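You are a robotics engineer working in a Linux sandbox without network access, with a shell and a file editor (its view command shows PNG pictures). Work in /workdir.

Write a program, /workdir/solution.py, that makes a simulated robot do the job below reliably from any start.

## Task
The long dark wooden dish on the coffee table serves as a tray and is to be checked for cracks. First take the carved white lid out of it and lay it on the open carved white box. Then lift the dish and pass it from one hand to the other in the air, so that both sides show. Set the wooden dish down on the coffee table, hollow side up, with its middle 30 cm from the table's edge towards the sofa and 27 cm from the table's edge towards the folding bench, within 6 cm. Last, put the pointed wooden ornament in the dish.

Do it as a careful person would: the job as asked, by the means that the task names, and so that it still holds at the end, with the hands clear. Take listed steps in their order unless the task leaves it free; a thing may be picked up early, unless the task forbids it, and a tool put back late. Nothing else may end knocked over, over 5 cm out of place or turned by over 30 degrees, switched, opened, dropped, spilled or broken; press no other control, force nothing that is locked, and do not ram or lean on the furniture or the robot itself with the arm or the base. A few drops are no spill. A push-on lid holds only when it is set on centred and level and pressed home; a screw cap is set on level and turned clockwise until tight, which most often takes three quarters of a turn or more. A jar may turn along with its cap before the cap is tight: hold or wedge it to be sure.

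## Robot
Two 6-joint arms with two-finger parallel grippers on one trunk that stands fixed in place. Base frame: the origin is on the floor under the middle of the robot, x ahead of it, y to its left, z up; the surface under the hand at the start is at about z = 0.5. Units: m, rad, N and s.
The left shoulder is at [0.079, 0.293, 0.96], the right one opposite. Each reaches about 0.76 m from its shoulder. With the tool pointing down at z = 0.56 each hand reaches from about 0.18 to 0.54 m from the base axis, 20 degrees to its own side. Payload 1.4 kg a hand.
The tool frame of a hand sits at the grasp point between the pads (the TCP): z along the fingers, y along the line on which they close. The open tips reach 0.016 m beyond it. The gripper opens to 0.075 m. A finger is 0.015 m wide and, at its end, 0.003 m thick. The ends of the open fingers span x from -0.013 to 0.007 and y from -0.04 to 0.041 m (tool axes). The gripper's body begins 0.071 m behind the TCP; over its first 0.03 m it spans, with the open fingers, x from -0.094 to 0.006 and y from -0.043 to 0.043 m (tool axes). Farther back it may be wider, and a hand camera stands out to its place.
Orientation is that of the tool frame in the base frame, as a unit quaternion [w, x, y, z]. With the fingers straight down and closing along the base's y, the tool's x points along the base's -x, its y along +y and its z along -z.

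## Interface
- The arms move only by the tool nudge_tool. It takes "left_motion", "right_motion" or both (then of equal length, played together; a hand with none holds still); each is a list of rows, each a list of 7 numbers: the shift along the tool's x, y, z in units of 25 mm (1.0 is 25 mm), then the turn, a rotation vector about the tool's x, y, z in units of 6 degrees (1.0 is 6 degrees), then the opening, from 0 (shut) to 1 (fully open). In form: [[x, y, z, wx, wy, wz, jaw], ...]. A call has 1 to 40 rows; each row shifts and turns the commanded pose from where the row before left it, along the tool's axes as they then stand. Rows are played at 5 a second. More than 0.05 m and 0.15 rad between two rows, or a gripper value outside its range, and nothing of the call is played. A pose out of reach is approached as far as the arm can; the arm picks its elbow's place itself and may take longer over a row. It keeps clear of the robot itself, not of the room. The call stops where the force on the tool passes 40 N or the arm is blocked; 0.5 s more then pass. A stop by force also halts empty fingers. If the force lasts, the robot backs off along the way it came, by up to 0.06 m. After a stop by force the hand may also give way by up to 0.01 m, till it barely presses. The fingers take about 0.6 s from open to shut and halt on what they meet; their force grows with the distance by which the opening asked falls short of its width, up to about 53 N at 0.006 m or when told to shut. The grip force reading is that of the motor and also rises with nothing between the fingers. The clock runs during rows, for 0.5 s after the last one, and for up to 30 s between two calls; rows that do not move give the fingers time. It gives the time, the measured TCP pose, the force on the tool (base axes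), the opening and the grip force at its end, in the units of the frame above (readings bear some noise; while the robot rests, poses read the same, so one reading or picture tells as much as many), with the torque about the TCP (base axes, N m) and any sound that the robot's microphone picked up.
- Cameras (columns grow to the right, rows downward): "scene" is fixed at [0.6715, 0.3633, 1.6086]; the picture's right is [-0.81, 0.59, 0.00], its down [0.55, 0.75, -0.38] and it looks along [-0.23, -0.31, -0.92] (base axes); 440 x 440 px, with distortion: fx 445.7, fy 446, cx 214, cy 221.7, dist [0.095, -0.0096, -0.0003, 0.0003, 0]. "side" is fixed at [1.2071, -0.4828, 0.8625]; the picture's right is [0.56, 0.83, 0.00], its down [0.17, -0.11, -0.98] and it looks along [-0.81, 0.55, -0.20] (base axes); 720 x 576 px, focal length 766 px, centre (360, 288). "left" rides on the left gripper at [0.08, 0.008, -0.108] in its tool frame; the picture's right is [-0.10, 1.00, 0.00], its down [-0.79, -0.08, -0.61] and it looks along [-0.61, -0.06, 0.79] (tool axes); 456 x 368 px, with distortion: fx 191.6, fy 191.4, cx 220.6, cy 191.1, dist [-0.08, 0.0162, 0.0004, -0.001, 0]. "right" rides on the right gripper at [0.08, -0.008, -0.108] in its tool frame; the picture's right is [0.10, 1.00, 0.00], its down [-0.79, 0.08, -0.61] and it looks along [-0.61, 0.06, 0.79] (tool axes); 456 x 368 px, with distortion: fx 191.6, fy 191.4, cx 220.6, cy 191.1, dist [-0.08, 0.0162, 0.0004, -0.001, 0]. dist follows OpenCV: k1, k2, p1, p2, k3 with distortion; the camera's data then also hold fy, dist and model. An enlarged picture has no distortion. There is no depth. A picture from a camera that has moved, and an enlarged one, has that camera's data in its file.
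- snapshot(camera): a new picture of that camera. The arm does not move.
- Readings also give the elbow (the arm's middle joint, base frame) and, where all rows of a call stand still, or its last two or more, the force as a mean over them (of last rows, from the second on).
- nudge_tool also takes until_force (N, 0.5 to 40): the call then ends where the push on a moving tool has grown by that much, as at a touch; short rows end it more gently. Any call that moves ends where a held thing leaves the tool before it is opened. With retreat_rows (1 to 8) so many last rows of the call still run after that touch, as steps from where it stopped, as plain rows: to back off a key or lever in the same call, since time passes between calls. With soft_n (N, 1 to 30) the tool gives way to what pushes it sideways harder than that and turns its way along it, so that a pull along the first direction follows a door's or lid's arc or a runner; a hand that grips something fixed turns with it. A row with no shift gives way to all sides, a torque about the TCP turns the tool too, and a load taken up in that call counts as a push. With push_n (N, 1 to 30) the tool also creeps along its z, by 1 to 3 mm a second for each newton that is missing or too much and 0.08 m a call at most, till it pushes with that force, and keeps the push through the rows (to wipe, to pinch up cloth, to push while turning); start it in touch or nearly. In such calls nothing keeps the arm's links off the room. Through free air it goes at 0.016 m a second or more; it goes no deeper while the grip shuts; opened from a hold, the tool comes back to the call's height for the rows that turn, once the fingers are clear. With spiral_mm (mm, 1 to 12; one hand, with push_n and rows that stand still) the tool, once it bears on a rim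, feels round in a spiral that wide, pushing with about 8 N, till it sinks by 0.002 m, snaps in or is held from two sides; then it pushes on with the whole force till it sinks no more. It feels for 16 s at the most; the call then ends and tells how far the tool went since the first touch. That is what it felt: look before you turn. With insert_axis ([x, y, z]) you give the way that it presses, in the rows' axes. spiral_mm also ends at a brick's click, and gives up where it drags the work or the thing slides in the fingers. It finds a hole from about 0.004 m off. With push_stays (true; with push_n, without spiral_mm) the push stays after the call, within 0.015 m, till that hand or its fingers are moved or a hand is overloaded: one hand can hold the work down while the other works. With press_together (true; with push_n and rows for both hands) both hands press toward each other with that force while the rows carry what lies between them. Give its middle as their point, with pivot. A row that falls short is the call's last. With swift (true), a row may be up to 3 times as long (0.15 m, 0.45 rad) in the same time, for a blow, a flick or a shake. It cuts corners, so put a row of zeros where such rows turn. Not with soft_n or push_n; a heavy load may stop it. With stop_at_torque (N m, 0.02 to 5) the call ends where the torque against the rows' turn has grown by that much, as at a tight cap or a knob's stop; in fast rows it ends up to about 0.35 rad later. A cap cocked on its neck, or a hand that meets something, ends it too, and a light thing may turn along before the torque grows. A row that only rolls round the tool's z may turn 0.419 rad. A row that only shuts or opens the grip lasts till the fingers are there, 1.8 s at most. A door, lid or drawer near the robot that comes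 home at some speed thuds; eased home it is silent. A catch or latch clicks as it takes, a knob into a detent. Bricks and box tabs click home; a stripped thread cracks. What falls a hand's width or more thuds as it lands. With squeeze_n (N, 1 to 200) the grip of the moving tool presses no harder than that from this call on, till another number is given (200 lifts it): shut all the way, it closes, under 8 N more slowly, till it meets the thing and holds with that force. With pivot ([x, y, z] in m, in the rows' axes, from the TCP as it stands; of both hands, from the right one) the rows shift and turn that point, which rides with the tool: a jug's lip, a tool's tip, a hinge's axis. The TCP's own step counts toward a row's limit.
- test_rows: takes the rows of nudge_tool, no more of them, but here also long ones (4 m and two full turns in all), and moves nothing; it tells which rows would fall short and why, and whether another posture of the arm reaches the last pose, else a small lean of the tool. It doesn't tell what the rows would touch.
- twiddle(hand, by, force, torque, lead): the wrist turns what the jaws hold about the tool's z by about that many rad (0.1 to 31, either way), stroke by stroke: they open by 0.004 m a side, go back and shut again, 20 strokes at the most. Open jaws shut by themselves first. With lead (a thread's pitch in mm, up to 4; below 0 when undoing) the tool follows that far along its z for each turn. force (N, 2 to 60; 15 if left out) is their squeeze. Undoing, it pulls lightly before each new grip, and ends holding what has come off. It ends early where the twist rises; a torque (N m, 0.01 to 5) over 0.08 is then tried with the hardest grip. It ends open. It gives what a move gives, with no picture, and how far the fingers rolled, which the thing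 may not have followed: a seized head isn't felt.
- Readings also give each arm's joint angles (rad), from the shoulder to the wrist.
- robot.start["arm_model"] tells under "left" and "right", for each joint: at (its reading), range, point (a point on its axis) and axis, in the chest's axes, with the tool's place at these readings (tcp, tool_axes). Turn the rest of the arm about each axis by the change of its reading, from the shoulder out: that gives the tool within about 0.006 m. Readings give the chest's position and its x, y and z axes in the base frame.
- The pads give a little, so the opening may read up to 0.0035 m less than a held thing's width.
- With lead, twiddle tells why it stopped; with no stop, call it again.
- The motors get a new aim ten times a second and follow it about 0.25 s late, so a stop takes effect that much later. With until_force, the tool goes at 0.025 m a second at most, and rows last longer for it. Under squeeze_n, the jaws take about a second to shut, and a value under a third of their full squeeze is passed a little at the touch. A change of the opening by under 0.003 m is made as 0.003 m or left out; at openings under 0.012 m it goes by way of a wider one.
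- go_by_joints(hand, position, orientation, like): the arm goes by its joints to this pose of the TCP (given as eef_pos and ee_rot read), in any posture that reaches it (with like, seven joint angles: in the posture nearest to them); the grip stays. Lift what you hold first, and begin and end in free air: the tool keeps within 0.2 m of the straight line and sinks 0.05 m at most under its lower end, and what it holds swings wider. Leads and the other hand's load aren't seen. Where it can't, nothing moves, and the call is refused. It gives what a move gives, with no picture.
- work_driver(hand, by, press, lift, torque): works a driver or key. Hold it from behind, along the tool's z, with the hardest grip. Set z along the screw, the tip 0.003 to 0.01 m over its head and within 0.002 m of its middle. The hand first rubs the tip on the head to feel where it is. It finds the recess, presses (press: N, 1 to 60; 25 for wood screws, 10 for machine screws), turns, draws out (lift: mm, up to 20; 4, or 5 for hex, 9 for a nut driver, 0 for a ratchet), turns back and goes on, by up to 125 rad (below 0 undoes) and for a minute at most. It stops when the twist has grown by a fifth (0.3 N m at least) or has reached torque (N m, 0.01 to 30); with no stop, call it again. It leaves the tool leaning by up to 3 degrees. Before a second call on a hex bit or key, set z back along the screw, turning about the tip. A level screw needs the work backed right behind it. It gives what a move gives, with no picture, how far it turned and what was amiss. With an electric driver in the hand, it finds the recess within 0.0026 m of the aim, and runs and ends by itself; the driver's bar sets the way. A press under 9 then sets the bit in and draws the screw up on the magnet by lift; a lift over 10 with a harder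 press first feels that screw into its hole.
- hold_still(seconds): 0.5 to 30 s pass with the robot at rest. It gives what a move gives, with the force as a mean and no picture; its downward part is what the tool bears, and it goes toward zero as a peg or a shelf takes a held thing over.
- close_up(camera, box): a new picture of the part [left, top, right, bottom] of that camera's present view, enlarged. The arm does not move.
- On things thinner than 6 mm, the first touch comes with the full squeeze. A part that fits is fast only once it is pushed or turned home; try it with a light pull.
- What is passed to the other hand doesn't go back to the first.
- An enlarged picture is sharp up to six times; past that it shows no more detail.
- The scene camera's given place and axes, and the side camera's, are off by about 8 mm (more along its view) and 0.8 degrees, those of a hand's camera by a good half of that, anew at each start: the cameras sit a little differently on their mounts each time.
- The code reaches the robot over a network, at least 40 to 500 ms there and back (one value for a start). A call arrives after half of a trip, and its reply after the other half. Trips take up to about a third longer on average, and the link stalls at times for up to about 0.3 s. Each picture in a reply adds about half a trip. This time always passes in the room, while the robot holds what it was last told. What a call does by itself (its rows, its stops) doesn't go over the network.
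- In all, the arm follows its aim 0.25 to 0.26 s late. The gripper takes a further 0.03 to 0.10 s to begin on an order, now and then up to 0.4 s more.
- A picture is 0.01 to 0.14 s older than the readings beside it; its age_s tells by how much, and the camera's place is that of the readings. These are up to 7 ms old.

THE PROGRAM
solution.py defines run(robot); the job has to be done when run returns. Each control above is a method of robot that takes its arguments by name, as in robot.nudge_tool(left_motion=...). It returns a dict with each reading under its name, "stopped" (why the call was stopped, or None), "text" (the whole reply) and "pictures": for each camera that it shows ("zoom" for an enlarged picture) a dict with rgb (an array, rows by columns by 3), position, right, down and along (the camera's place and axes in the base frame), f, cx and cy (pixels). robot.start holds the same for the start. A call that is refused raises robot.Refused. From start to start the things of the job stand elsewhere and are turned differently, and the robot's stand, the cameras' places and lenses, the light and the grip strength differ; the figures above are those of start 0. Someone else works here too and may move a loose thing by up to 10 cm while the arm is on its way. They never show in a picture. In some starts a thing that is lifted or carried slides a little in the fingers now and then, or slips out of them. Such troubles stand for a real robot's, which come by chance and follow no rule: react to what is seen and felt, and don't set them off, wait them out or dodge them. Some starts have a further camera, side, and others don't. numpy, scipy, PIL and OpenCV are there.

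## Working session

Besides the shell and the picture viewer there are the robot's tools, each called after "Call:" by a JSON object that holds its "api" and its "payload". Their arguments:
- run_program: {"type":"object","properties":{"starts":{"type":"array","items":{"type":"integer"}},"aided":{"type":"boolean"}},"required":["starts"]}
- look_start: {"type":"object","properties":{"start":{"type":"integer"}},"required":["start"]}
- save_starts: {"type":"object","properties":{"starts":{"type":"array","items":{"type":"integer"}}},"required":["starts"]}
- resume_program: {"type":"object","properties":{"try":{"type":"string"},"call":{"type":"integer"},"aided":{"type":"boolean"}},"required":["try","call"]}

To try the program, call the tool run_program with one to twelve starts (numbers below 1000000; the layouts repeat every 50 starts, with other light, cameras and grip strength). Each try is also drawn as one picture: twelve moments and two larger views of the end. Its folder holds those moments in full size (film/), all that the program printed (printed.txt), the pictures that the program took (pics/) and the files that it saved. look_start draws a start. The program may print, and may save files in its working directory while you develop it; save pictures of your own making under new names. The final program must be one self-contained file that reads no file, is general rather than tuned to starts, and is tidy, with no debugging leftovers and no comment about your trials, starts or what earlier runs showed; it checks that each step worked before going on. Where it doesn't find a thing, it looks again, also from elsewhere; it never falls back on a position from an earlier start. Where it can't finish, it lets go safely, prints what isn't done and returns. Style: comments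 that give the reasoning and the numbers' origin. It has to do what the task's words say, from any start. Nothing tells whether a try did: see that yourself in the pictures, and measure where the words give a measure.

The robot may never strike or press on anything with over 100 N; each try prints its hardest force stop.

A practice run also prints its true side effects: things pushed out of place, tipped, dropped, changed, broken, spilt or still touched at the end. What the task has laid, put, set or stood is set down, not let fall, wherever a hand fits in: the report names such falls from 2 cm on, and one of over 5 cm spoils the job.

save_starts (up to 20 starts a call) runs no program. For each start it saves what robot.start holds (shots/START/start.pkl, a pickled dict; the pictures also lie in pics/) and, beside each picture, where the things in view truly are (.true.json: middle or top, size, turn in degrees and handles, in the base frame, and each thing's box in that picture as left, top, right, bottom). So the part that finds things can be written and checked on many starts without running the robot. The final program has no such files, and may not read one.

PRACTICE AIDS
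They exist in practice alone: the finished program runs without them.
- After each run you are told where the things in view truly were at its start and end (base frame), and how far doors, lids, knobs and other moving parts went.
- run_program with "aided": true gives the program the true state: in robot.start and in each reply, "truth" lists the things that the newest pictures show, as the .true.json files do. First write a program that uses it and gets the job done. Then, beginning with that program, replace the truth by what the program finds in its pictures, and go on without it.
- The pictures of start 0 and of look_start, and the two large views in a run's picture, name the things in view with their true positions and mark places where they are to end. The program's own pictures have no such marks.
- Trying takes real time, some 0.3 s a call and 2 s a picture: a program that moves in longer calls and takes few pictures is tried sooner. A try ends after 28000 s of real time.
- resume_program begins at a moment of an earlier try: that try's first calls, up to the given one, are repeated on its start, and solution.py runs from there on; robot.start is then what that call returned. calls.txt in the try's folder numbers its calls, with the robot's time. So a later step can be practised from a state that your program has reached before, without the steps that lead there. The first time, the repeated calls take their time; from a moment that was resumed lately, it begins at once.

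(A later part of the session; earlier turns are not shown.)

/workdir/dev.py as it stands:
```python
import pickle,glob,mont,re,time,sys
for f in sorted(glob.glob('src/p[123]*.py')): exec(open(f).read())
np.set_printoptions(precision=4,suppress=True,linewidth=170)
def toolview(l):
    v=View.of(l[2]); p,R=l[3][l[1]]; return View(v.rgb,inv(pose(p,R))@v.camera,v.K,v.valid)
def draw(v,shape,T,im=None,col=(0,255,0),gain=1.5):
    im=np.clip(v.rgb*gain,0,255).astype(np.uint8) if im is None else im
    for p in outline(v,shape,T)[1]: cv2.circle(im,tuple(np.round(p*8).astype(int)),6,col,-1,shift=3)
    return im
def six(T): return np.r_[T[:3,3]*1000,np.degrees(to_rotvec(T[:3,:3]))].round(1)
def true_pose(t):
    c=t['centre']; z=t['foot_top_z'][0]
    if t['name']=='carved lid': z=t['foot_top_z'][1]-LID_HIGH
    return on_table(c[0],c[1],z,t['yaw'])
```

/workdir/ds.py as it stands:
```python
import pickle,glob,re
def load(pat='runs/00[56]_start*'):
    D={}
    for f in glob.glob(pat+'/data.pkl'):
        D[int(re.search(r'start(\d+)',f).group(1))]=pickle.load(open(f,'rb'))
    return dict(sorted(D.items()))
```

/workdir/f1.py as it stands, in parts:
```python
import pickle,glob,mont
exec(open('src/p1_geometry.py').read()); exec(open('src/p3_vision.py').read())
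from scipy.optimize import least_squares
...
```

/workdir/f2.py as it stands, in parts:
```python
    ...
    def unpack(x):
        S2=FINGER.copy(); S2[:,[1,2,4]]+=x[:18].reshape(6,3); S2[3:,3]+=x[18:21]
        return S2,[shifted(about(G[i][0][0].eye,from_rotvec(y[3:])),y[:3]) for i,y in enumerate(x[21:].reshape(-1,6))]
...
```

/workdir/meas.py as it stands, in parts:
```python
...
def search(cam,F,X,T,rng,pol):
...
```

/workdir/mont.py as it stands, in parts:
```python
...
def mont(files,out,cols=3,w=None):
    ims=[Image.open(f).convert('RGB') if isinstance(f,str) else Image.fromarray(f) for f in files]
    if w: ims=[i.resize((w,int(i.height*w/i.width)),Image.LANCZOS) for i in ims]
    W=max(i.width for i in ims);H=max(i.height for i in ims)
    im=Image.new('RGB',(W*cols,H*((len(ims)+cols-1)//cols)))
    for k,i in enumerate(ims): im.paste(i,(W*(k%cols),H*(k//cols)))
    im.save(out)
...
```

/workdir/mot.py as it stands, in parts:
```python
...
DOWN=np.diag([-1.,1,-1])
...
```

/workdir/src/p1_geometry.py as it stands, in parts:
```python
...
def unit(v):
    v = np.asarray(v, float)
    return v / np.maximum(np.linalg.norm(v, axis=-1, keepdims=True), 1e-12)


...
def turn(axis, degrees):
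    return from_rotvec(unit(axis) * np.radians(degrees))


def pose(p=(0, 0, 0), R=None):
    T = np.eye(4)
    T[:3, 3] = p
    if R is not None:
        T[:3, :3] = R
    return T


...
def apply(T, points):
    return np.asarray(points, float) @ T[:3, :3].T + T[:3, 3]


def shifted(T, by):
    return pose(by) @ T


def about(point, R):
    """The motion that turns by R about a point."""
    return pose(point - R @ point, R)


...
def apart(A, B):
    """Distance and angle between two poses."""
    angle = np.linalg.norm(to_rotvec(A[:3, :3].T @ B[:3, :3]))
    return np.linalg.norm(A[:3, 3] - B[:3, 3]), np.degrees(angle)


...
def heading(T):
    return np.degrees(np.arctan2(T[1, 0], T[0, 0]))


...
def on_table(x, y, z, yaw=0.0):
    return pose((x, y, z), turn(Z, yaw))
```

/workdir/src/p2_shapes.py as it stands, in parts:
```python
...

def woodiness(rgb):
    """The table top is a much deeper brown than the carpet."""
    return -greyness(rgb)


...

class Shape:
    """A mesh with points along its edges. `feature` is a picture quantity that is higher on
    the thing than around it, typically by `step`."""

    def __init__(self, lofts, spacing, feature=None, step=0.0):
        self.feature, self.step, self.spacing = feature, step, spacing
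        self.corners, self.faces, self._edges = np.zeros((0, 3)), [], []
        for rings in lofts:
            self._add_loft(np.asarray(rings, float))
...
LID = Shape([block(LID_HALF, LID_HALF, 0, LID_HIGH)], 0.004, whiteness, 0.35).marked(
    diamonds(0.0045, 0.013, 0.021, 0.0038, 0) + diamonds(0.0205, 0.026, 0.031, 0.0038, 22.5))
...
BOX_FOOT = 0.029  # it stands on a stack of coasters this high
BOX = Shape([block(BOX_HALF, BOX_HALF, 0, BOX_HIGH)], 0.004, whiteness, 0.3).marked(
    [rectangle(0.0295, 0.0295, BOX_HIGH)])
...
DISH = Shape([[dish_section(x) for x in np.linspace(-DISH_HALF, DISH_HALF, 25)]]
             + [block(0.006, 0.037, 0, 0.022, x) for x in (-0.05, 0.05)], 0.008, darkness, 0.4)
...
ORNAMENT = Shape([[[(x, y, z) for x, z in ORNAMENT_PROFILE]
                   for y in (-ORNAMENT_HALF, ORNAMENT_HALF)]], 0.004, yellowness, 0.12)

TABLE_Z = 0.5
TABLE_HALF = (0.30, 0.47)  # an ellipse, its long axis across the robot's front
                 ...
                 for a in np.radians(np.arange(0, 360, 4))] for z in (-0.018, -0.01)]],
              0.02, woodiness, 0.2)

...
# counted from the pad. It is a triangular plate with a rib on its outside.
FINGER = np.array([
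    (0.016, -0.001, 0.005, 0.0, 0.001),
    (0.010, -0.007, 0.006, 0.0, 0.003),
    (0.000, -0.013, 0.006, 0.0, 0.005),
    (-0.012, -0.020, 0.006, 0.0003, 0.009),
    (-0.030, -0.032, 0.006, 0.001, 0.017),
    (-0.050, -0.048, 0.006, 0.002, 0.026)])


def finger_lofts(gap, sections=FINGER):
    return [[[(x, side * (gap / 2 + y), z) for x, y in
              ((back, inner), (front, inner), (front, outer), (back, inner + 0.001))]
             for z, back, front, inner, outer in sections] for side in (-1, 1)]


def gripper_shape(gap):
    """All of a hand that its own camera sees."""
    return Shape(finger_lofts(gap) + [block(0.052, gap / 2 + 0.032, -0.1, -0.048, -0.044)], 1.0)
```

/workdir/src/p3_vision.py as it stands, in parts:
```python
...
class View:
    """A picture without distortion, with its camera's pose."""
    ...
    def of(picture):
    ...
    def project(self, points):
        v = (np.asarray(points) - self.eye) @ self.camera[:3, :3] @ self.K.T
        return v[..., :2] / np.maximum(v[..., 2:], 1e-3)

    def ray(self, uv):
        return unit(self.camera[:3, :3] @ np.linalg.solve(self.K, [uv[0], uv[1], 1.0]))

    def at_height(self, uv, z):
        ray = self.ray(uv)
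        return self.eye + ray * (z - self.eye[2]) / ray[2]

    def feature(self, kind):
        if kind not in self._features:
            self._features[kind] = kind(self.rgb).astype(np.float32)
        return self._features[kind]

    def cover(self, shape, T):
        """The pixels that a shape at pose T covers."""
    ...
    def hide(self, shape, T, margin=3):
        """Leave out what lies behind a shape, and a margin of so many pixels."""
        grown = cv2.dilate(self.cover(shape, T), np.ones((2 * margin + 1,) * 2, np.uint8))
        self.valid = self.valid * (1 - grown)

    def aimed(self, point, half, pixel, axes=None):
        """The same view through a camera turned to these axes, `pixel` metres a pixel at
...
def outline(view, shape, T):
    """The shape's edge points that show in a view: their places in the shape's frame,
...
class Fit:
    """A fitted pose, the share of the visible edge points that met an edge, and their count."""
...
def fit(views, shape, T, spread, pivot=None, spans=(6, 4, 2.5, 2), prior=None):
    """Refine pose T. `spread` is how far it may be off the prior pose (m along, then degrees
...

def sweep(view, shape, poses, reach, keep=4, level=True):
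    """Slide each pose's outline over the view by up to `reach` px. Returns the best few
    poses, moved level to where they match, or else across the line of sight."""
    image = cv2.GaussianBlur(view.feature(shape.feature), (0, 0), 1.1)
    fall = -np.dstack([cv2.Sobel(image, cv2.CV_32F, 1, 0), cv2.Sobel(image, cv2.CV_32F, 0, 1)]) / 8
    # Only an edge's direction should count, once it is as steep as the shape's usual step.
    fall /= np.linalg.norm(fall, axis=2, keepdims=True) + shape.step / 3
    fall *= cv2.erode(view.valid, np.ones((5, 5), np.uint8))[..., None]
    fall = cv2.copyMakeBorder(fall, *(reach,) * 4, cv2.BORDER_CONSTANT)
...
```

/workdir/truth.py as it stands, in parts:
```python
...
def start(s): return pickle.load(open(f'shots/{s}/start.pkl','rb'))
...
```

View /workdir/v/a.png

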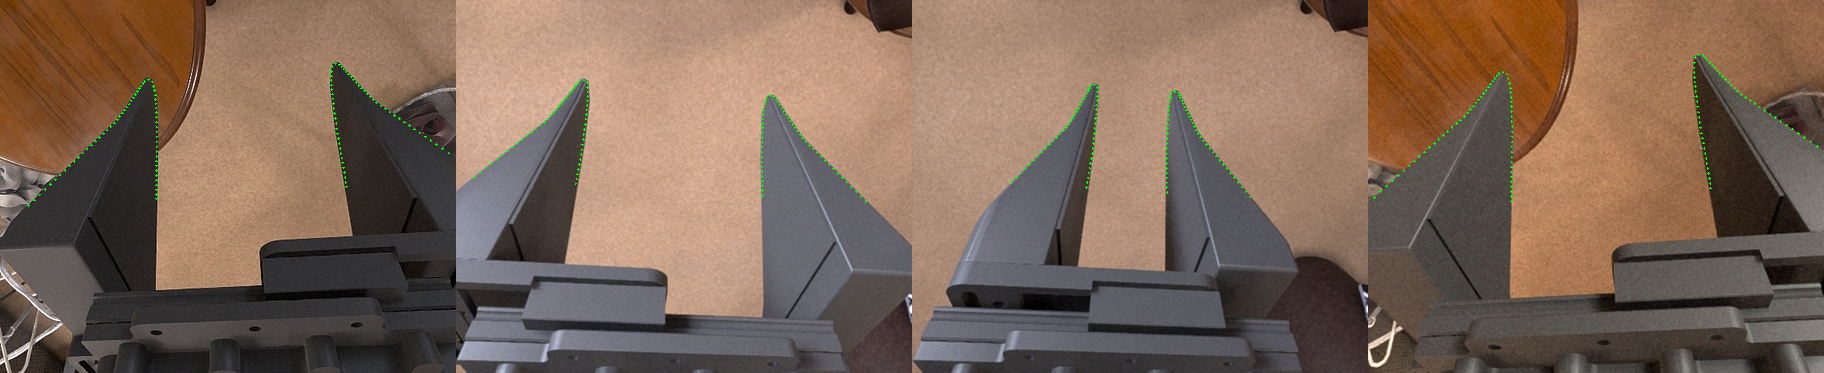

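```bash
cd /workdir; sed -i 's/S2\[3:,3\]+=x\[18:21\]/S2[3:,3]=[0.0005,0.0012,0.002]/; s/^L=pickle.load(open(.runs.007.*$/L=[]/' f2.py; python3 f2.py | tail -7
cat > t1.py <<'EOF'
from dev import *
import ds
D=ds.load(); ims=[]
def g(F,a,b): return cv2.applyColorMap(np.clip((F-a)/(b-a)*255,0,255).astype(np.uint8),cv2.COLORMAP_TURBO)[...,::-1]
for kind in (0,1,2):
  for s in (1,4,8,11,20,24,27):
    v=View.of(D[s][0]['scene' if kind!=1 else 'scene wooden ornament'])
    ims.append(g(v.feature(yellowness),-0.25,0.45) if kind<2 else g(v.feature(darkness),-5,-2))
mont.mont(ims,'v/a.png',7,250)
EOF
python3 t1.py
```

```text
[[ 0.016  -0.0012  0.0058  0.      0.0025]
 [ 0.01   -0.0083  0.0062  0.      0.0033]
 [ 0.     -0.0166  0.0059  0.      0.0053]
 [-0.012  -0.0262  0.0063  0.0005  0.0074]
 [-0.03   -0.0413  0.0061  0.0012  0.0155]
 [-0.05   -0.048   0.006   0.002   0.024 ]]
[4.6119 3.031  4.0791 0.3288 0.3033 0.1857] [ 1.135 -0.49  -1.43   0.03  -0.    -0.005]
```

View /workdir/v/a.png

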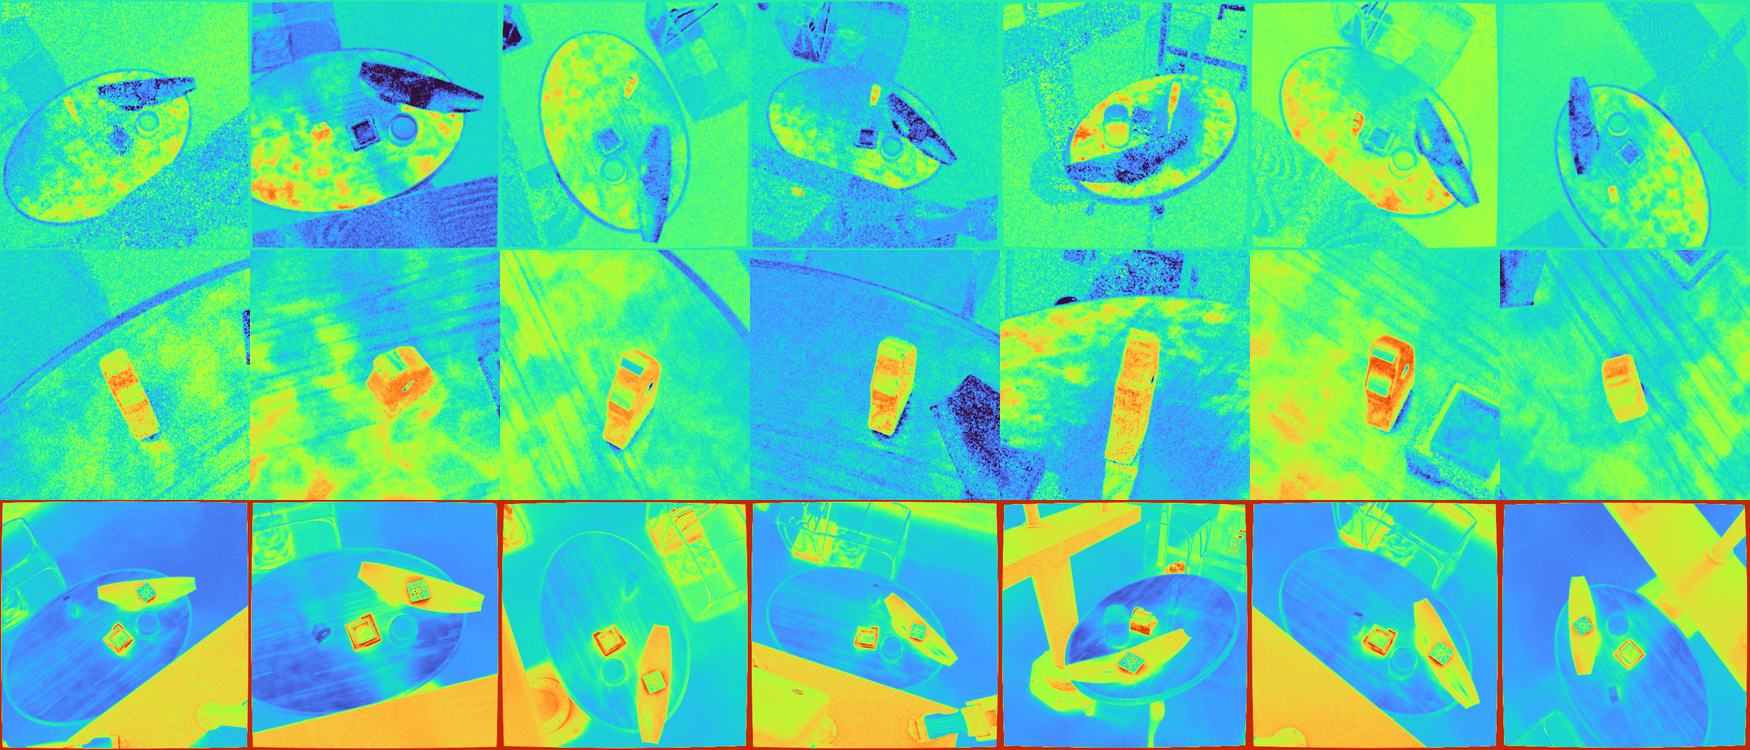

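```bash
cd /workdir; python3 - <<'EOF'
s=open('src/p2_shapes.py').read()
a=s.index('FINGER = np.array(['); b=s.index('def finger_lofts')
s=s[:a]+'''FINGER = np.array([
    (0.016, -0.0012, 0.006, 0.0, 0.0025),
    (0.010, -0.0083, 0.006, 0.0, 0.0033),
    (0.000, -0.0166, 0.006, 0.0, 0.0053),
    (-0.012, -0.0262, 0.006, 0.0005, 0.0074),
    (-0.030, -0.0413, 0.006, 0.0012, 0.0155),
    (-0.050, -0.058, 0.006, 0.002, 0.025)])


'''+s[b:]
open('src/p2_shapes.py','w').write(s)
EOF
cat > t1.py <<'EOF'
from dev import *
import ds
D=ds.load(); ims=[]
def g(F,a,b): return cv2.applyColorMap(np.clip((F-a)/(b-a)*255,0,255).astype(np.uint8),cv2.COLORMAP_TURBO)[...,::-1]
def hue(rgb):
    r,g,b=np.moveaxis((cv2.GaussianBlur(rgb,(0,0),0.8)/255)**2.2,-1,0)
    return (g-0.17*r-0.83*b)/(np.maximum(r-b,0)+0.25*r+0.004)
def gr(rgb):
    r,g,b=np.moveaxis(cv2.GaussianBlur(rgb,(0,0),0.8),-1,0)
    return np.log((g+4)/(r+8))-0.2*np.log((b+10)/(r+10))
for f,a,b in ((hue,-0.1,0.2),(gr,-0.7,-0.1)):
 for kind in (0,1):
  for s in (1,4,8,11,20,24,27):
    v=View.of(D[s][0]['scene' if kind!=1 else 'scene wooden ornament'])
    ims.append(g(v.feature(f),a,b))
mont.mont(ims,'v/a.png',7,220)
EOF
python3 t1.py
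```

```text
(no output)
```

View /workdir/v/a.png

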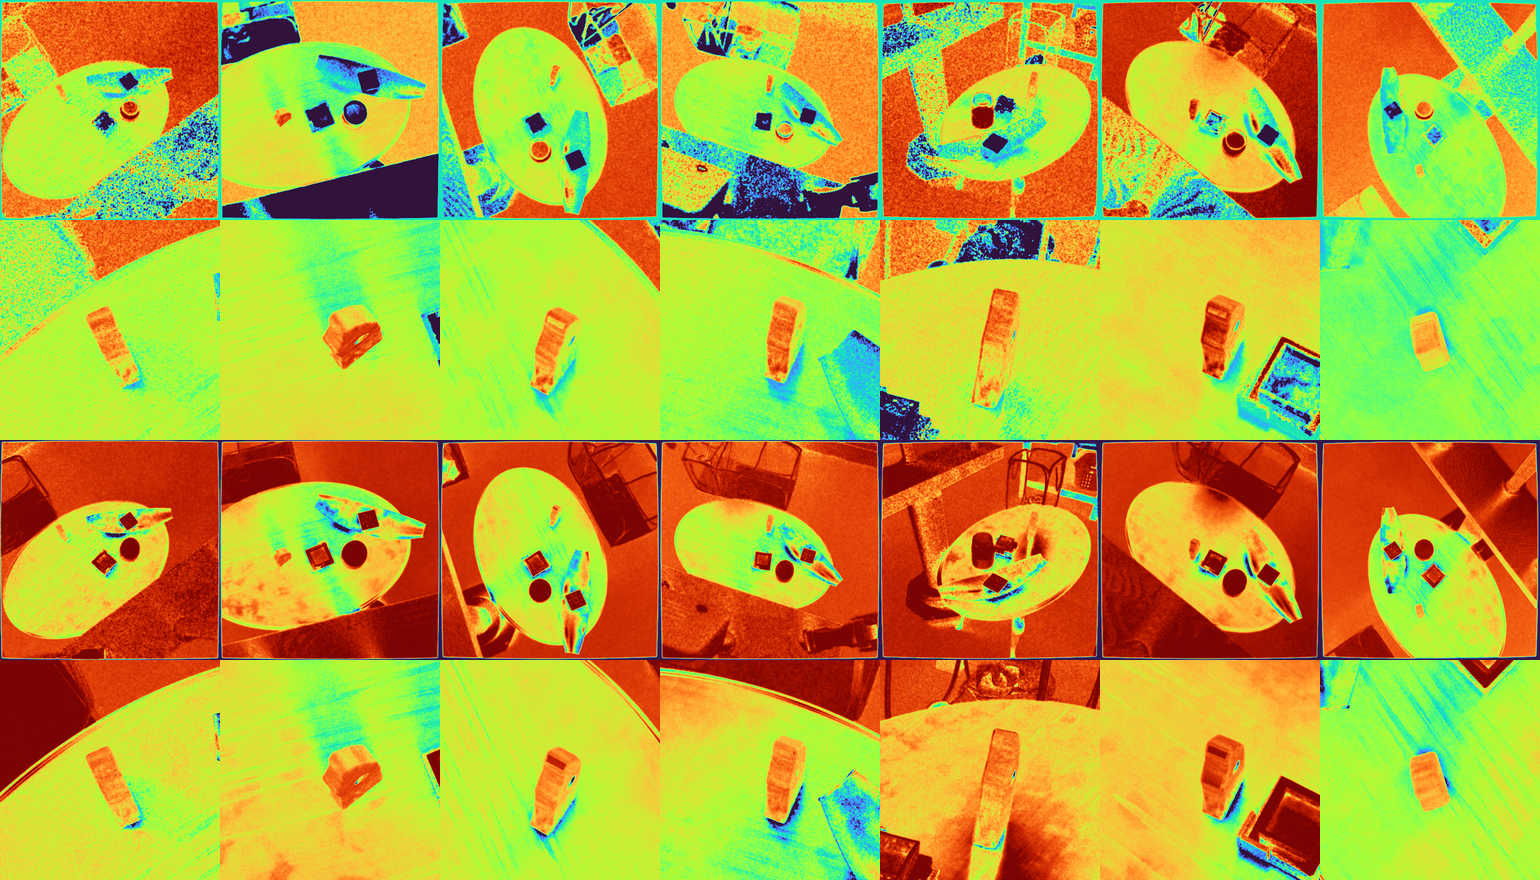

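```bash
cd /workdir; python3 - <<'EOF'
s=open('src/p2_shapes.py').read()
a=s.index('def woodiness'); b=s.index('class Shape')
s=s[:a]+'''def hue_and_paleness(rgb):
    """Worked out in linear light, where a white gleam adds to all colours alike and so
    leaves the hue as it is. The table's hue is about 0.07, the ornament's 0.14."""
    red, green, blue = np.moveaxis((cv2.GaussianBlur(rgb, (0, 0), 0.8) / 255) ** 2.2, -1, 0)
    hue = (green - 0.17 * red - 0.83 * blue) / (np.maximum(red - blue, 0) + 0.25 * red + 0.004)
    return np.clip(hue, 0, 0.3), np.minimum(blue / (red + 0.002), 0.6)


def woodiness(rgb):
    """The table top is a redder and deeper brown than the carpet."""
    hue, paleness = hue_and_paleness(rgb)
    return -hue - 0.5 * paleness


def yellowness(rgb):
    """The ornament's wood is yellower than the table and deeper in colour than the carpet."""
    hue, paleness = hue_and_paleness(rgb)
    return hue - 0.5 * np.clip(paleness - 0.13, 0, 0.3)


'''+s[b:]
s=s.replace("0.004, yellowness, 0.12)","0.004, yellowness, 0.035)").replace("0.02, woodiness, 0.2)","0.02, woodiness, 0.05)")
a=s.index('TABLE_Z = 0.5'); b=s.index('JAW = ')
s=s[:a]+'''
def oval(half_x, half_y, z, n):
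    return [(half_x * np.cos(a), half_y * np.sin(a), z) for a in np.arange(n) * 2 * np.pi / n]


CANDLE_RADIUS, CANDLE_HIGH = 0.05, 0.143
CANDLE = Shape([[oval(r, r, z, 20) for r, z in ((0.045, 0.005), (0.047, 0.075), (0.04, 0.14))]],
               0.008, whiteness, 0.4)

TABLE_Z = 0.5
TABLE_HALF = (0.30, 0.47)  # an ellipse, its long axis across the robot's front
TABLE = Shape([[oval(*TABLE_HALF, z, 90) for z in (-0.018, -0.01)]], 0.02, woodiness, 0.05)

'''+s[b:]
open('src/p2_shapes.py','w').write(s)
s=open('src/p3_vision.py').read()
a=s.index('def sweep')
s=s[:a]+'''def peaks(score, count, radius):
    """The highest places (value, column, row) of a map, at least `radius` px apart."""
    score, found = score.copy(), []
    for _ in range(count):
        _, value, _, place = cv2.minMaxLoc(score)
        found.append((value, *place))
        cv2.circle(score, place, radius, -9.0, -1)
    return found


def sweep(view, shape, poses, reach, keep=4, spaced=0.0, level=True):
    """Slide each pose's outline over the view by up to `reach` px. Returns the best few
    poses (`spaced` m apart), moved level to where they match, or else across the view."""
    image = cv2.GaussianBlur(view.feature(shape.feature), (0, 0), 1.1)
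    fall = -np.dstack([cv2.Sobel(image, cv2.CV_32F, 1, 0), cv2.Sobel(image, cv2.CV_32F, 0, 1)]) / 8
    # Only an edge's direction should count, once it is as steep as the shape's usual step.
    fall /= np.linalg.norm(fall, axis=2, keepdims=True) + shape.step / 3
    fall *= cv2.erode(view.valid, np.ones((5, 5), np.uint8))[..., None]
    fall = cv2.copyMakeBorder(fall, *(reach,) * 4, cv2.BORDER_CONSTANT)
    whole = View(view.rgb, view.camera, view.K)
    found = []
    for T in poses:
        _, uv, normal = outline(whole, shape, T)
        if len(uv) < 8:
            continue
        uv = np.round(uv).astype(int)
        (left, top), (right, bottom) = uv.min(axis=0), uv.max(axis=0)
        template = np.zeros((bottom - top + 1, right - left + 1, 2), np.float32)
        np.add.at(template, (uv[:, 1] - top, uv[:, 0] - left), normal / len(uv))
        window = fall[top:bottom + 2 * reach + 1, left:right + 2 * reach + 1]
        score = cv2.matchTemplate(window, template, cv2.TM_CCORR)
        middle = apply(T, shape.middle)
        for value, col, row in peaks(score, keep if spaced else 1, max(template.shape) // 2):
            there = view.project(middle) + (col - reach, row - reach)
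            if level:
                place = view.at_height(there, middle[2])
            else:
                place = view.eye + view.ray(there) * np.linalg.norm(middle - view.eye)
            found.append((value, shifted(T, place - middle)))
    best = []
    for _, T in sorted(found, key=lambda f: -f[0]):
        if len(best) < keep and all(apart(T, other)[0] >= spaced for other in best):
            best.append(T)
    return best


def best_fit(view, shape, poses, spread, **options):
    fits = [fit([view], shape, T, spread, **options) for T in poses]
    return max(fits, key=lambda f: f.share, default=Fit(np.eye(4), 0.0, 0))


def spun(T, step, full):
    """T turned about the vertical in steps, up to the angle at which the shape repeats."""
    return [about(T[:3, 3], turn(Z, a)) @ T for a in np.arange(0, full, step)]


def within_table(table, points, margin=0.0):
    own = apply(inv(table), points)
    return np.hypot(own[..., 0] / (TABLE_HALF[0] + margin), own[..., 1] / (TABLE_HALF[1] + margin)) < 1


# How far a thing that stands on the table may be off its guess in the fixed camera's
# view: anywhere along the table, but level to the camera's own error of 0.8 degrees.
STANDING = (0.03, 0.03, 0.004, 0.8, 0.8, 20)


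def find_table(view):
    guess = on_table(0.45, 0.1, TABLE_Z)  # only the middle of a search 0.4 m each way
    plan = view.aimed(guess[:3, 3], 0.9, 0.008, DOWN)
    poses = sweep(plan, TABLE, [guess @ pose(R=turn(Z, a)) for a in range(-24, 25, 4)], 50, 2)
    return best_fit(view, TABLE, poses, (0.05, 0.05, 0.012, 0.5, 0.5, 10), spans=(8, 5, 3, 2))


def candidates(view, table, shape, T, step, full, pixel, keep=3):
    """Likely places on the table for a shape that lies like T, turned any way."""
    T = shifted(T, np.r_[table[:2, 3] - T[:2, 3], 0])
    half = TABLE_HALF[1] + 0.03
    plan = view.aimed(apply(T, shape.middle), half + shape.radius, pixel, DOWN)
    poses = sweep(plan, shape, spun(T, step, full), int(half / pixel), keep + 3, spaced=0.05)
    return [T for T in poses if within_table(table, T[:3, 3], 0.02)][:keep]


def yellow_spots(view, table, keep=4):
    """Places over the table that are yellower than their surroundings."""
    middle, pixel = table[:3, 3] + 0.06 * Z, 0.004
    plan = view.aimed(middle, TABLE_HALF[1] + 0.05, pixel, DOWN)
    image = plan.feature(yellowness)
    inside = (plan.cover(TABLE, table) * plan.valid).astype(np.float32)
    usual = np.median(image[inside > 0])
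    excess = np.clip(image - usual, 0, 0.08) * inside
    score = cv2.GaussianBlur(excess, (0, 0), 2.5) - cv2.GaussianBlur(excess, (0, 0), 12)
    return [plan.at_height((col, row), middle[2]) for _, col, row in peaks(score, keep, 18)]


def settle_on(view, shape, poses, reach, pixel, spread, keep=4, level=True, **options):
    """Sweep these poses by `reach` m in a coarse view, then fit the best ones."""
    middle = apply(poses[0], shape.middle)
    coarse = view.aimed(middle, shape.radius * 1.3 + reach, pixel)
    poses = sweep(coarse, shape, poses, int(reach / pixel), keep, level=level)
    return best_fit(view, shape, poses, spread, **options)
'''
open('src/p3_vision.py','w').write(s)
EOF
cat > t2.py <<'EOF'
from dev import *
import ds
D=ds.load()
for f in sorted(glob.glob('runs/008*/log.pkl')):
    l=pickle.load(open(f,'rb'))[2]; D[int(re.search(r'start(\d+)',f).group(1))]=({'scene':l[2]},l[4])
def err(T,Tt,sym): return f"{(T[0,3]-Tt[0,3])*1000:4.0f},{(T[1,3]-Tt[1,3])*1000:4.0f},{(T[2,3]-Tt[2,3])*1000:3.0f},{(heading(T)-heading(Tt)+sym/2)%sym-sym/2:4.0f}"
for s,(P,T) in D.items():
    t0=time.time(); v=View.of(P['scene']); tb=find_table(v); top=T['coffee table']['top']
    out=f"{s:2d} tab {err(tb.T,on_table(top[0]+.021,top[1]-.2,.5),180)} {tb.share:.2f}"
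    table=tb.T; z=table[2,3]
    for n,sh,h,step,full,px,key in [('wooden dish',DISH,0,5,180,0.005,'scene wooden dish'),('carved lid',LID,0.033,10,90,0.0025,'scene wooden dish'),('carved box',BOX,BOX_FOOT,10,90,0.0025,'scene carved box'),('jar candle',CANDLE,0,90,90,0.004,None)]:
        C=candidates(v,table,sh,on_table(0,0,z+h),step,full,px); Tt=true_pose(T[n])
        k=[i for i,c in enumerate(C) if apart(c,Tt)[0]<0.045]
        if not k: out+=f' | {n[-4:]} MISS'; continue
        if key in P: f=settle_on(View.of(P[key]),sh,spun(C[k[0]],step,full) if sh is not DISH else [C[k[0]]],0.015,px/2,STANDING)
        else: f=fit([v],sh,C[k[0]],STANDING,spans=(3,2,2))
        out+=f' | {n[-4:]} #{k[0]} {err(f.T,Tt,full)} {f.share:.2f}'
    Tt=true_pose(T['wooden ornament']); C=yellow_spots(v,table); k=[i for i,c in enumerate(C) if np.linalg.norm(c[:2]-Tt[:2,3])<0.05]
    out+=f' | orn {k}'
    if k and len(P)>1:
        f=settle_on(View.of(P['scene wooden ornament']),ORNAMENT,spun(on_table(*C[k[0]][:2],z),10,360),0.04,0.0015,STANDING,keep=6); out+=f' {err(f.T,Tt,360)} {f.share:.2f}'
    print(out,f'{time.time()-t0:.1f}s')
EOF
python3 t2.py
```

```text
 1 tab  -11,  -4,-12,  -0 0.59 | dish #0   -5,   3, -8,   1 0.83 |  lid #0   -3,   2,-12,   1 0.96 |  box #0   -6,   2,-12,   1 0.95 | ndle #0   -7,   1,-11,  35 0.79 | orn [0]   -7,   5,-12,   2 0.69 0.7s
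 3 tab    2, -17,  5,  -2 0.66 | dish #0    8, -11, 10,  -0 0.82 |  lid #0    8, -11,  7,   0 0.96 |  box #0    8, -10,  5,  -0 0.97 | ndle #0    7,  -9,  6,  34 0.84 | orn [0]    9,  -9,  2,   1 0.79 0.7s
 4 tab  -14, -22, 11,  -2 0.68 | dish #0   -9, -20, 10,   1 0.91 |  lid #0   -8, -21,  9,   1 0.95 |  box #0  -10, -21,  7,   0 0.97 | ndle #0  -11, -20, 13,  21 0.70 | orn [0]  -11, -22,  6,   0 0.63 0.7s
 8 tab  -10, -21, -4,  -2 0.70 | dish #0   -2, -18, -2,   0 0.92 |  lid #0   -2, -19, -2,   0 0.92 |  box #0   -2, -18, -3,  -0 0.97 | ndle #0   -4, -16, -2,  13 0.74 | orn [0]    0, -17, -5,   2 0.58 0.7s
11 tab    9, -18,-10,  -3 0.51 | dish #0    6, -15, -6,   0 0.87 |  lid #0    7, -15, -9,   0 0.95 |  box #0    6, -14,-10,  -0 0.95 | ndle #0    3, -15, -7,  29 0.87 | orn [0]    9, -15,-11,   3 0.52 0.7s
12 tab    6,  11,  4,  -2 0.65 | dish #0    6,   9,  4,   0 0.90 |  lid #0    6,   9,  4,   0 0.97 |  box #0    5,   9,  3,   0 0.96 | ndle #0    7,  10,  5,  11 0.76 | orn [1, 2]    4,  12,  2,  -1 0.77 0.7s
18 tab  -10, -20, -3,  -1 0.68 | dish #0   -3, -13,  2,   0 0.74 |  lid #0   -3, -14, -2,   0 0.97 |  box #0   -3, -14, -4,  -0 0.94 | ndle #0   -2, -12, -0,  29 0.88 | orn [0]   -2, -12, -4,  -0 0.47 0.7s
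20 tab   14,  -8, -3,  -2 0.85 | dish #0   12,  -4, -8,   0 0.87 |  lid #0   12,  -5, -7,   1 0.97 |  box #0   13,  -7, -9,   0 0.89 | ndle #2   22, -19,  3,  22 0.83 | orn [] 0.6s
21 tab   10, -11,-30,  -1 0.61 | dish #0    8, -10,-24,  -1 0.81 |  lid #0    7, -11,-29,  -0 0.98 |  box #0   10,  -7,-28,  -1 0.98 | ndle #0    7,  -8,-28,  37 0.84 | orn [0]   14,  -9,-31,  -1 0.84 0.7s
24 tab   12, -11,  6,  -3 0.57 | dish #0    1, -15, 14,  -0 0.87 |  lid #0    3, -15,  8,  -0 0.92 |  box #0    4, -12,  9,  -0 0.93 | ndle #0    1, -12,  7,  27 0.67 | orn [0]    8, -10,  3,   2 0.65 0.7s
27 tab    9,  13, 10,  -3 0.70 | dish #0   12,  12, -2,   1 0.87 |  lid #0   12,  13,  7,   1 0.94 |  box #0   11,   9,  2,   0 0.87 | ndle #0   13,  12, 11,  26 0.89 | orn [0]    9,  10,  4,   1 0.68 0.7s
30 tab  -11, -23,  1,  -2 0.69 | dish #0    1, -18,  6,   0 0.84 |  lid #0    1, -19,  3,   1 0.92 |  box #0   -1, -19,  2,   0 0.96 | ndle #0   -5, -15,  2,  31 0.78 | orn [0]   -1, -15, -2,  -1 0.73 0.7s
13 tab    7,   6, -7,  -4 0.68 | dish #0   -0,   2,-15,  -1 0.82 |  lid #0    1,   4, -7,  -1 0.84 |  box #0    5,   1, -7,  -1 0.86 | ndle #0    5,   9, -5,  37 0.86 | orn [0] 0.5s
14 tab    9,  -8, -3,  -3 0.68 | dish #0    4,  -9, -3,  -0 0.91 |  lid #0    4,  -9, -3,   0 0.97 |  box #0    4,  -8, -3,   0 0.95 | ndle #0    6,  -6, -1,  28 0.87 | orn [0] 0.5s
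 2 tab  -12,   8, 14,  -3 0.75 | dish #0  -16,   4, 10,  -0 0.81 |  lid #0  -15,   5, 14,   0 0.93 |  box #0  -15,   4, 13,  -0 0.90 | ndle #0  -14,   7, 14, -41 0.64 | orn [0] 0.5s
25 tab   -9,  10, 11,  -3 0.75 | dish #0   -2,   9,  9,  -0 0.84 |  lid #0   -2,   9, 11,  -0 0.98 |  box #0   -1,  11, 11,  -0 0.85 | ndle #0   -3,   8, 12,  32 0.86 | orn [0] 0.5s
35 tab   15,  -5, -1,   0 0.56 | dish #0   20,  -2, -2,   1 0.90 |  lid #0   20,  -2, -1,   1 0.70 |  box #0   17,  -4, -1,  -0 0.91 | ndle #0   15,  -3,  1,  19 0.77 | orn [0] 0.5s
36 tab   -0,  -1, 10,  -4 0.54 | dish #0   -3,   0,  9,   0 0.76 |  lid #0   -2,   1, 10,   1 0.98 |  box #0   -4,   0, 10,   0 0.91 | ndle #0   -7,  -0, 12,  40 0.84 | orn [0] 0.5s
 5 tab  -23,   1,-11,  -2 0.63 | dish #0  -18,   2,-12,  -1 0.88 |  lid #0  -17,   2,-11,  -0 0.97 |  box #0  -15,   4,-12,  -1 0.93 | ndle #0  -13,   5,-10,  38 0.85 | orn [0] 0.5s
 6 tab   -5,   5, -7,  -1 0.62 | dish #0   -3,   3, -5,  -0 0.93 |  lid #0   -3,   3, -6,  -0 0.94 |  box #0   -2,   5, -7,   0 0.94 | ndle #0   -2,   7, -4,  35 0.82 | orn [0] 0.5s
 7 tab  -25, -10,  9,  -2 0.64 | dish #0  -19,  -8,  7,  -1 0.84 |  lid #0  -18,  -8, 10,  -0 0.82 |  box #0  -17,  -7, 10,  -1 0.88 | ndle #0  -18,  -7, 10,  41 0.81 | orn [0] 0.5s
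 9 tab    0,  25, -8,  -1 0.63 | dish #0    0,  19,-10,  -1 0.90 |  lid #0    1,  19, -7,  -0 0.73 |  box #0    1,  22, -7,   0 0.84 | ndle #0   -3,  16, -8,  31 0.77 | orn [0] 0.5s
```

```bash
cd /workdir
cat > t3.py <<'EOF'
from dev import *
ims=[]
for f in sorted(glob.glob('runs/007*/log.pkl')):
    L=pickle.load(open(f,'rb')); T=None; print(f)
    for l in L:
        if l[1]!='right' or l[0].startswith('full0.0') or l[0]=='zoom0.1': continue
        v=View.of(l[2]); tool=pose(*l[3]['right']); Tt=true_pose(l[4]['carved lid']); v.hide(gripper_shape(l[5]['right_finger_gap']),tool,8)
        T0=Tt if T is None else T
        t0=time.time()
        ps=[shifted(about(T0[:3,3],turn(Z,a))@T0,unit(T0[:3,3]-v.eye)*d) for a in (-6,0,6) for d in (-0.015,0,0.015)]
        r=settle_on(v,LID,ps,0.04,0.0013,(0.01,0.01,0.01,4,4,4),level=False); T=r.T
        E=inv(tool)@Tt@inv(T)@tool
        print(' ',l[0],f'{r.share:.2f}',r.count,'true tool - read, base axes',((Tt@inv(T)@tool)[:3,3]-tool[:3,3]).round(4)*1000,six(Tt@inv(T))[3:],f'{time.time()-t0:.2f}')
        if l[0] in('zoom0.03','far'): ims.append(draw(v,LID,T))
mont.mont(ims[:4],'v/a.png',4)
EOF
python3 t3.py
```

```text
runs/007_start0/log.pkl
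  far 0.97 200 true tool - read, base axes [-7.4 -4.2 -0. ] [-2.8  2.3  1.5] 0.06
  full0.1 0.97 200 true tool - read, base axes [-7.2 -4.1 -0.5] [-3.5  1.8  1.6] 0.06
  zoom0.05 0.95 200 true tool - read, base axes [-8.  -3.3  0.1] [-3.7  2.   1.5] 0.06
  zoom0.03 0.96 196 true tool - read, base axes [-11.8  -7.4   5.4] [ 3.2 -4.6  2.5] 0.06
  shut 0.95 200 true tool - read, base axes [-18.3 -14.7   2.7] [ 3.3 -4.8  2.5] 0.06
runs/007_start18/log.pkl
  far 0.96 200 true tool - read, base axes [-2.8 -3.5 -7.6] [-2.6  1.8  1.3] 0.06
  full0.1 0.95 200 true tool - read, base axes [-2.6 -2.5 -6.1] [-3.6  1.3  1.2] 0.06
  zoom0.05 0.95 200 true tool - read, base axes [-3.1 -2.5 -5.3] [-3.7  1.5  1.1] 0.06
  zoom0.03 0.95 194 true tool - read, base axes [-3.5 -1.7 -5.7] [-3.7  1.6  1.2] 0.06
  shut 0.95 196 true tool - read, base axes [-3.7 -2.6 -5.8] [-3.7  1.4  1.1] 0.06
runs/007_start3/log.pkl
  far 0.96 200 true tool - read, base axes [-5.  -0.6 -5.9] [-1.4  0.3  0.7] 0.06
  full0.1 0.95 200 true tool - read, base axes [-5.1 -0.4 -3.5] [-1.9 -0.1  0.5] 0.06
  zoom0.05 0.95 200 true tool - read, base axes [-5.3 -0.3 -2.5] [-2.2  0.1  0.4] 0.06
  zoom0.03 0.96 200 true tool - read, base axes [-5.5  0.3 -2.3] [-2.2  0.2  0.5] 0.06
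  shut 0.95 198 true tool - read, base axes [-6.6  1.  -3.2] [-2.2  0.   0.6] 0.06
runs/007_start30/log.pkl
  far 0.92 200 true tool - read, base axes [ 1.3  2.8 -5. ] [ 0.7  2.2 -3.1] 0.06
  full0.1 0.95 200 true tool - read, base axes [ 2.  2. -3.] [ 0.1  2.  -3.2] 0.06
  zoom0.05 0.89 200 true tool - read, base axes [ 1.6  2.2 -2.5] [-0.2  2.2 -3.4] 0.06
  zoom0.03 0.93 195 true tool - read, base axes [-2.2 -1.1  4.8] [ 7.  -4.1 -2.3] 0.06
  shut 0.95 184 true tool - read, base axes [-9.6 -8.6  1.9] [ 7.  -4.4 -2.3] 0.06
```

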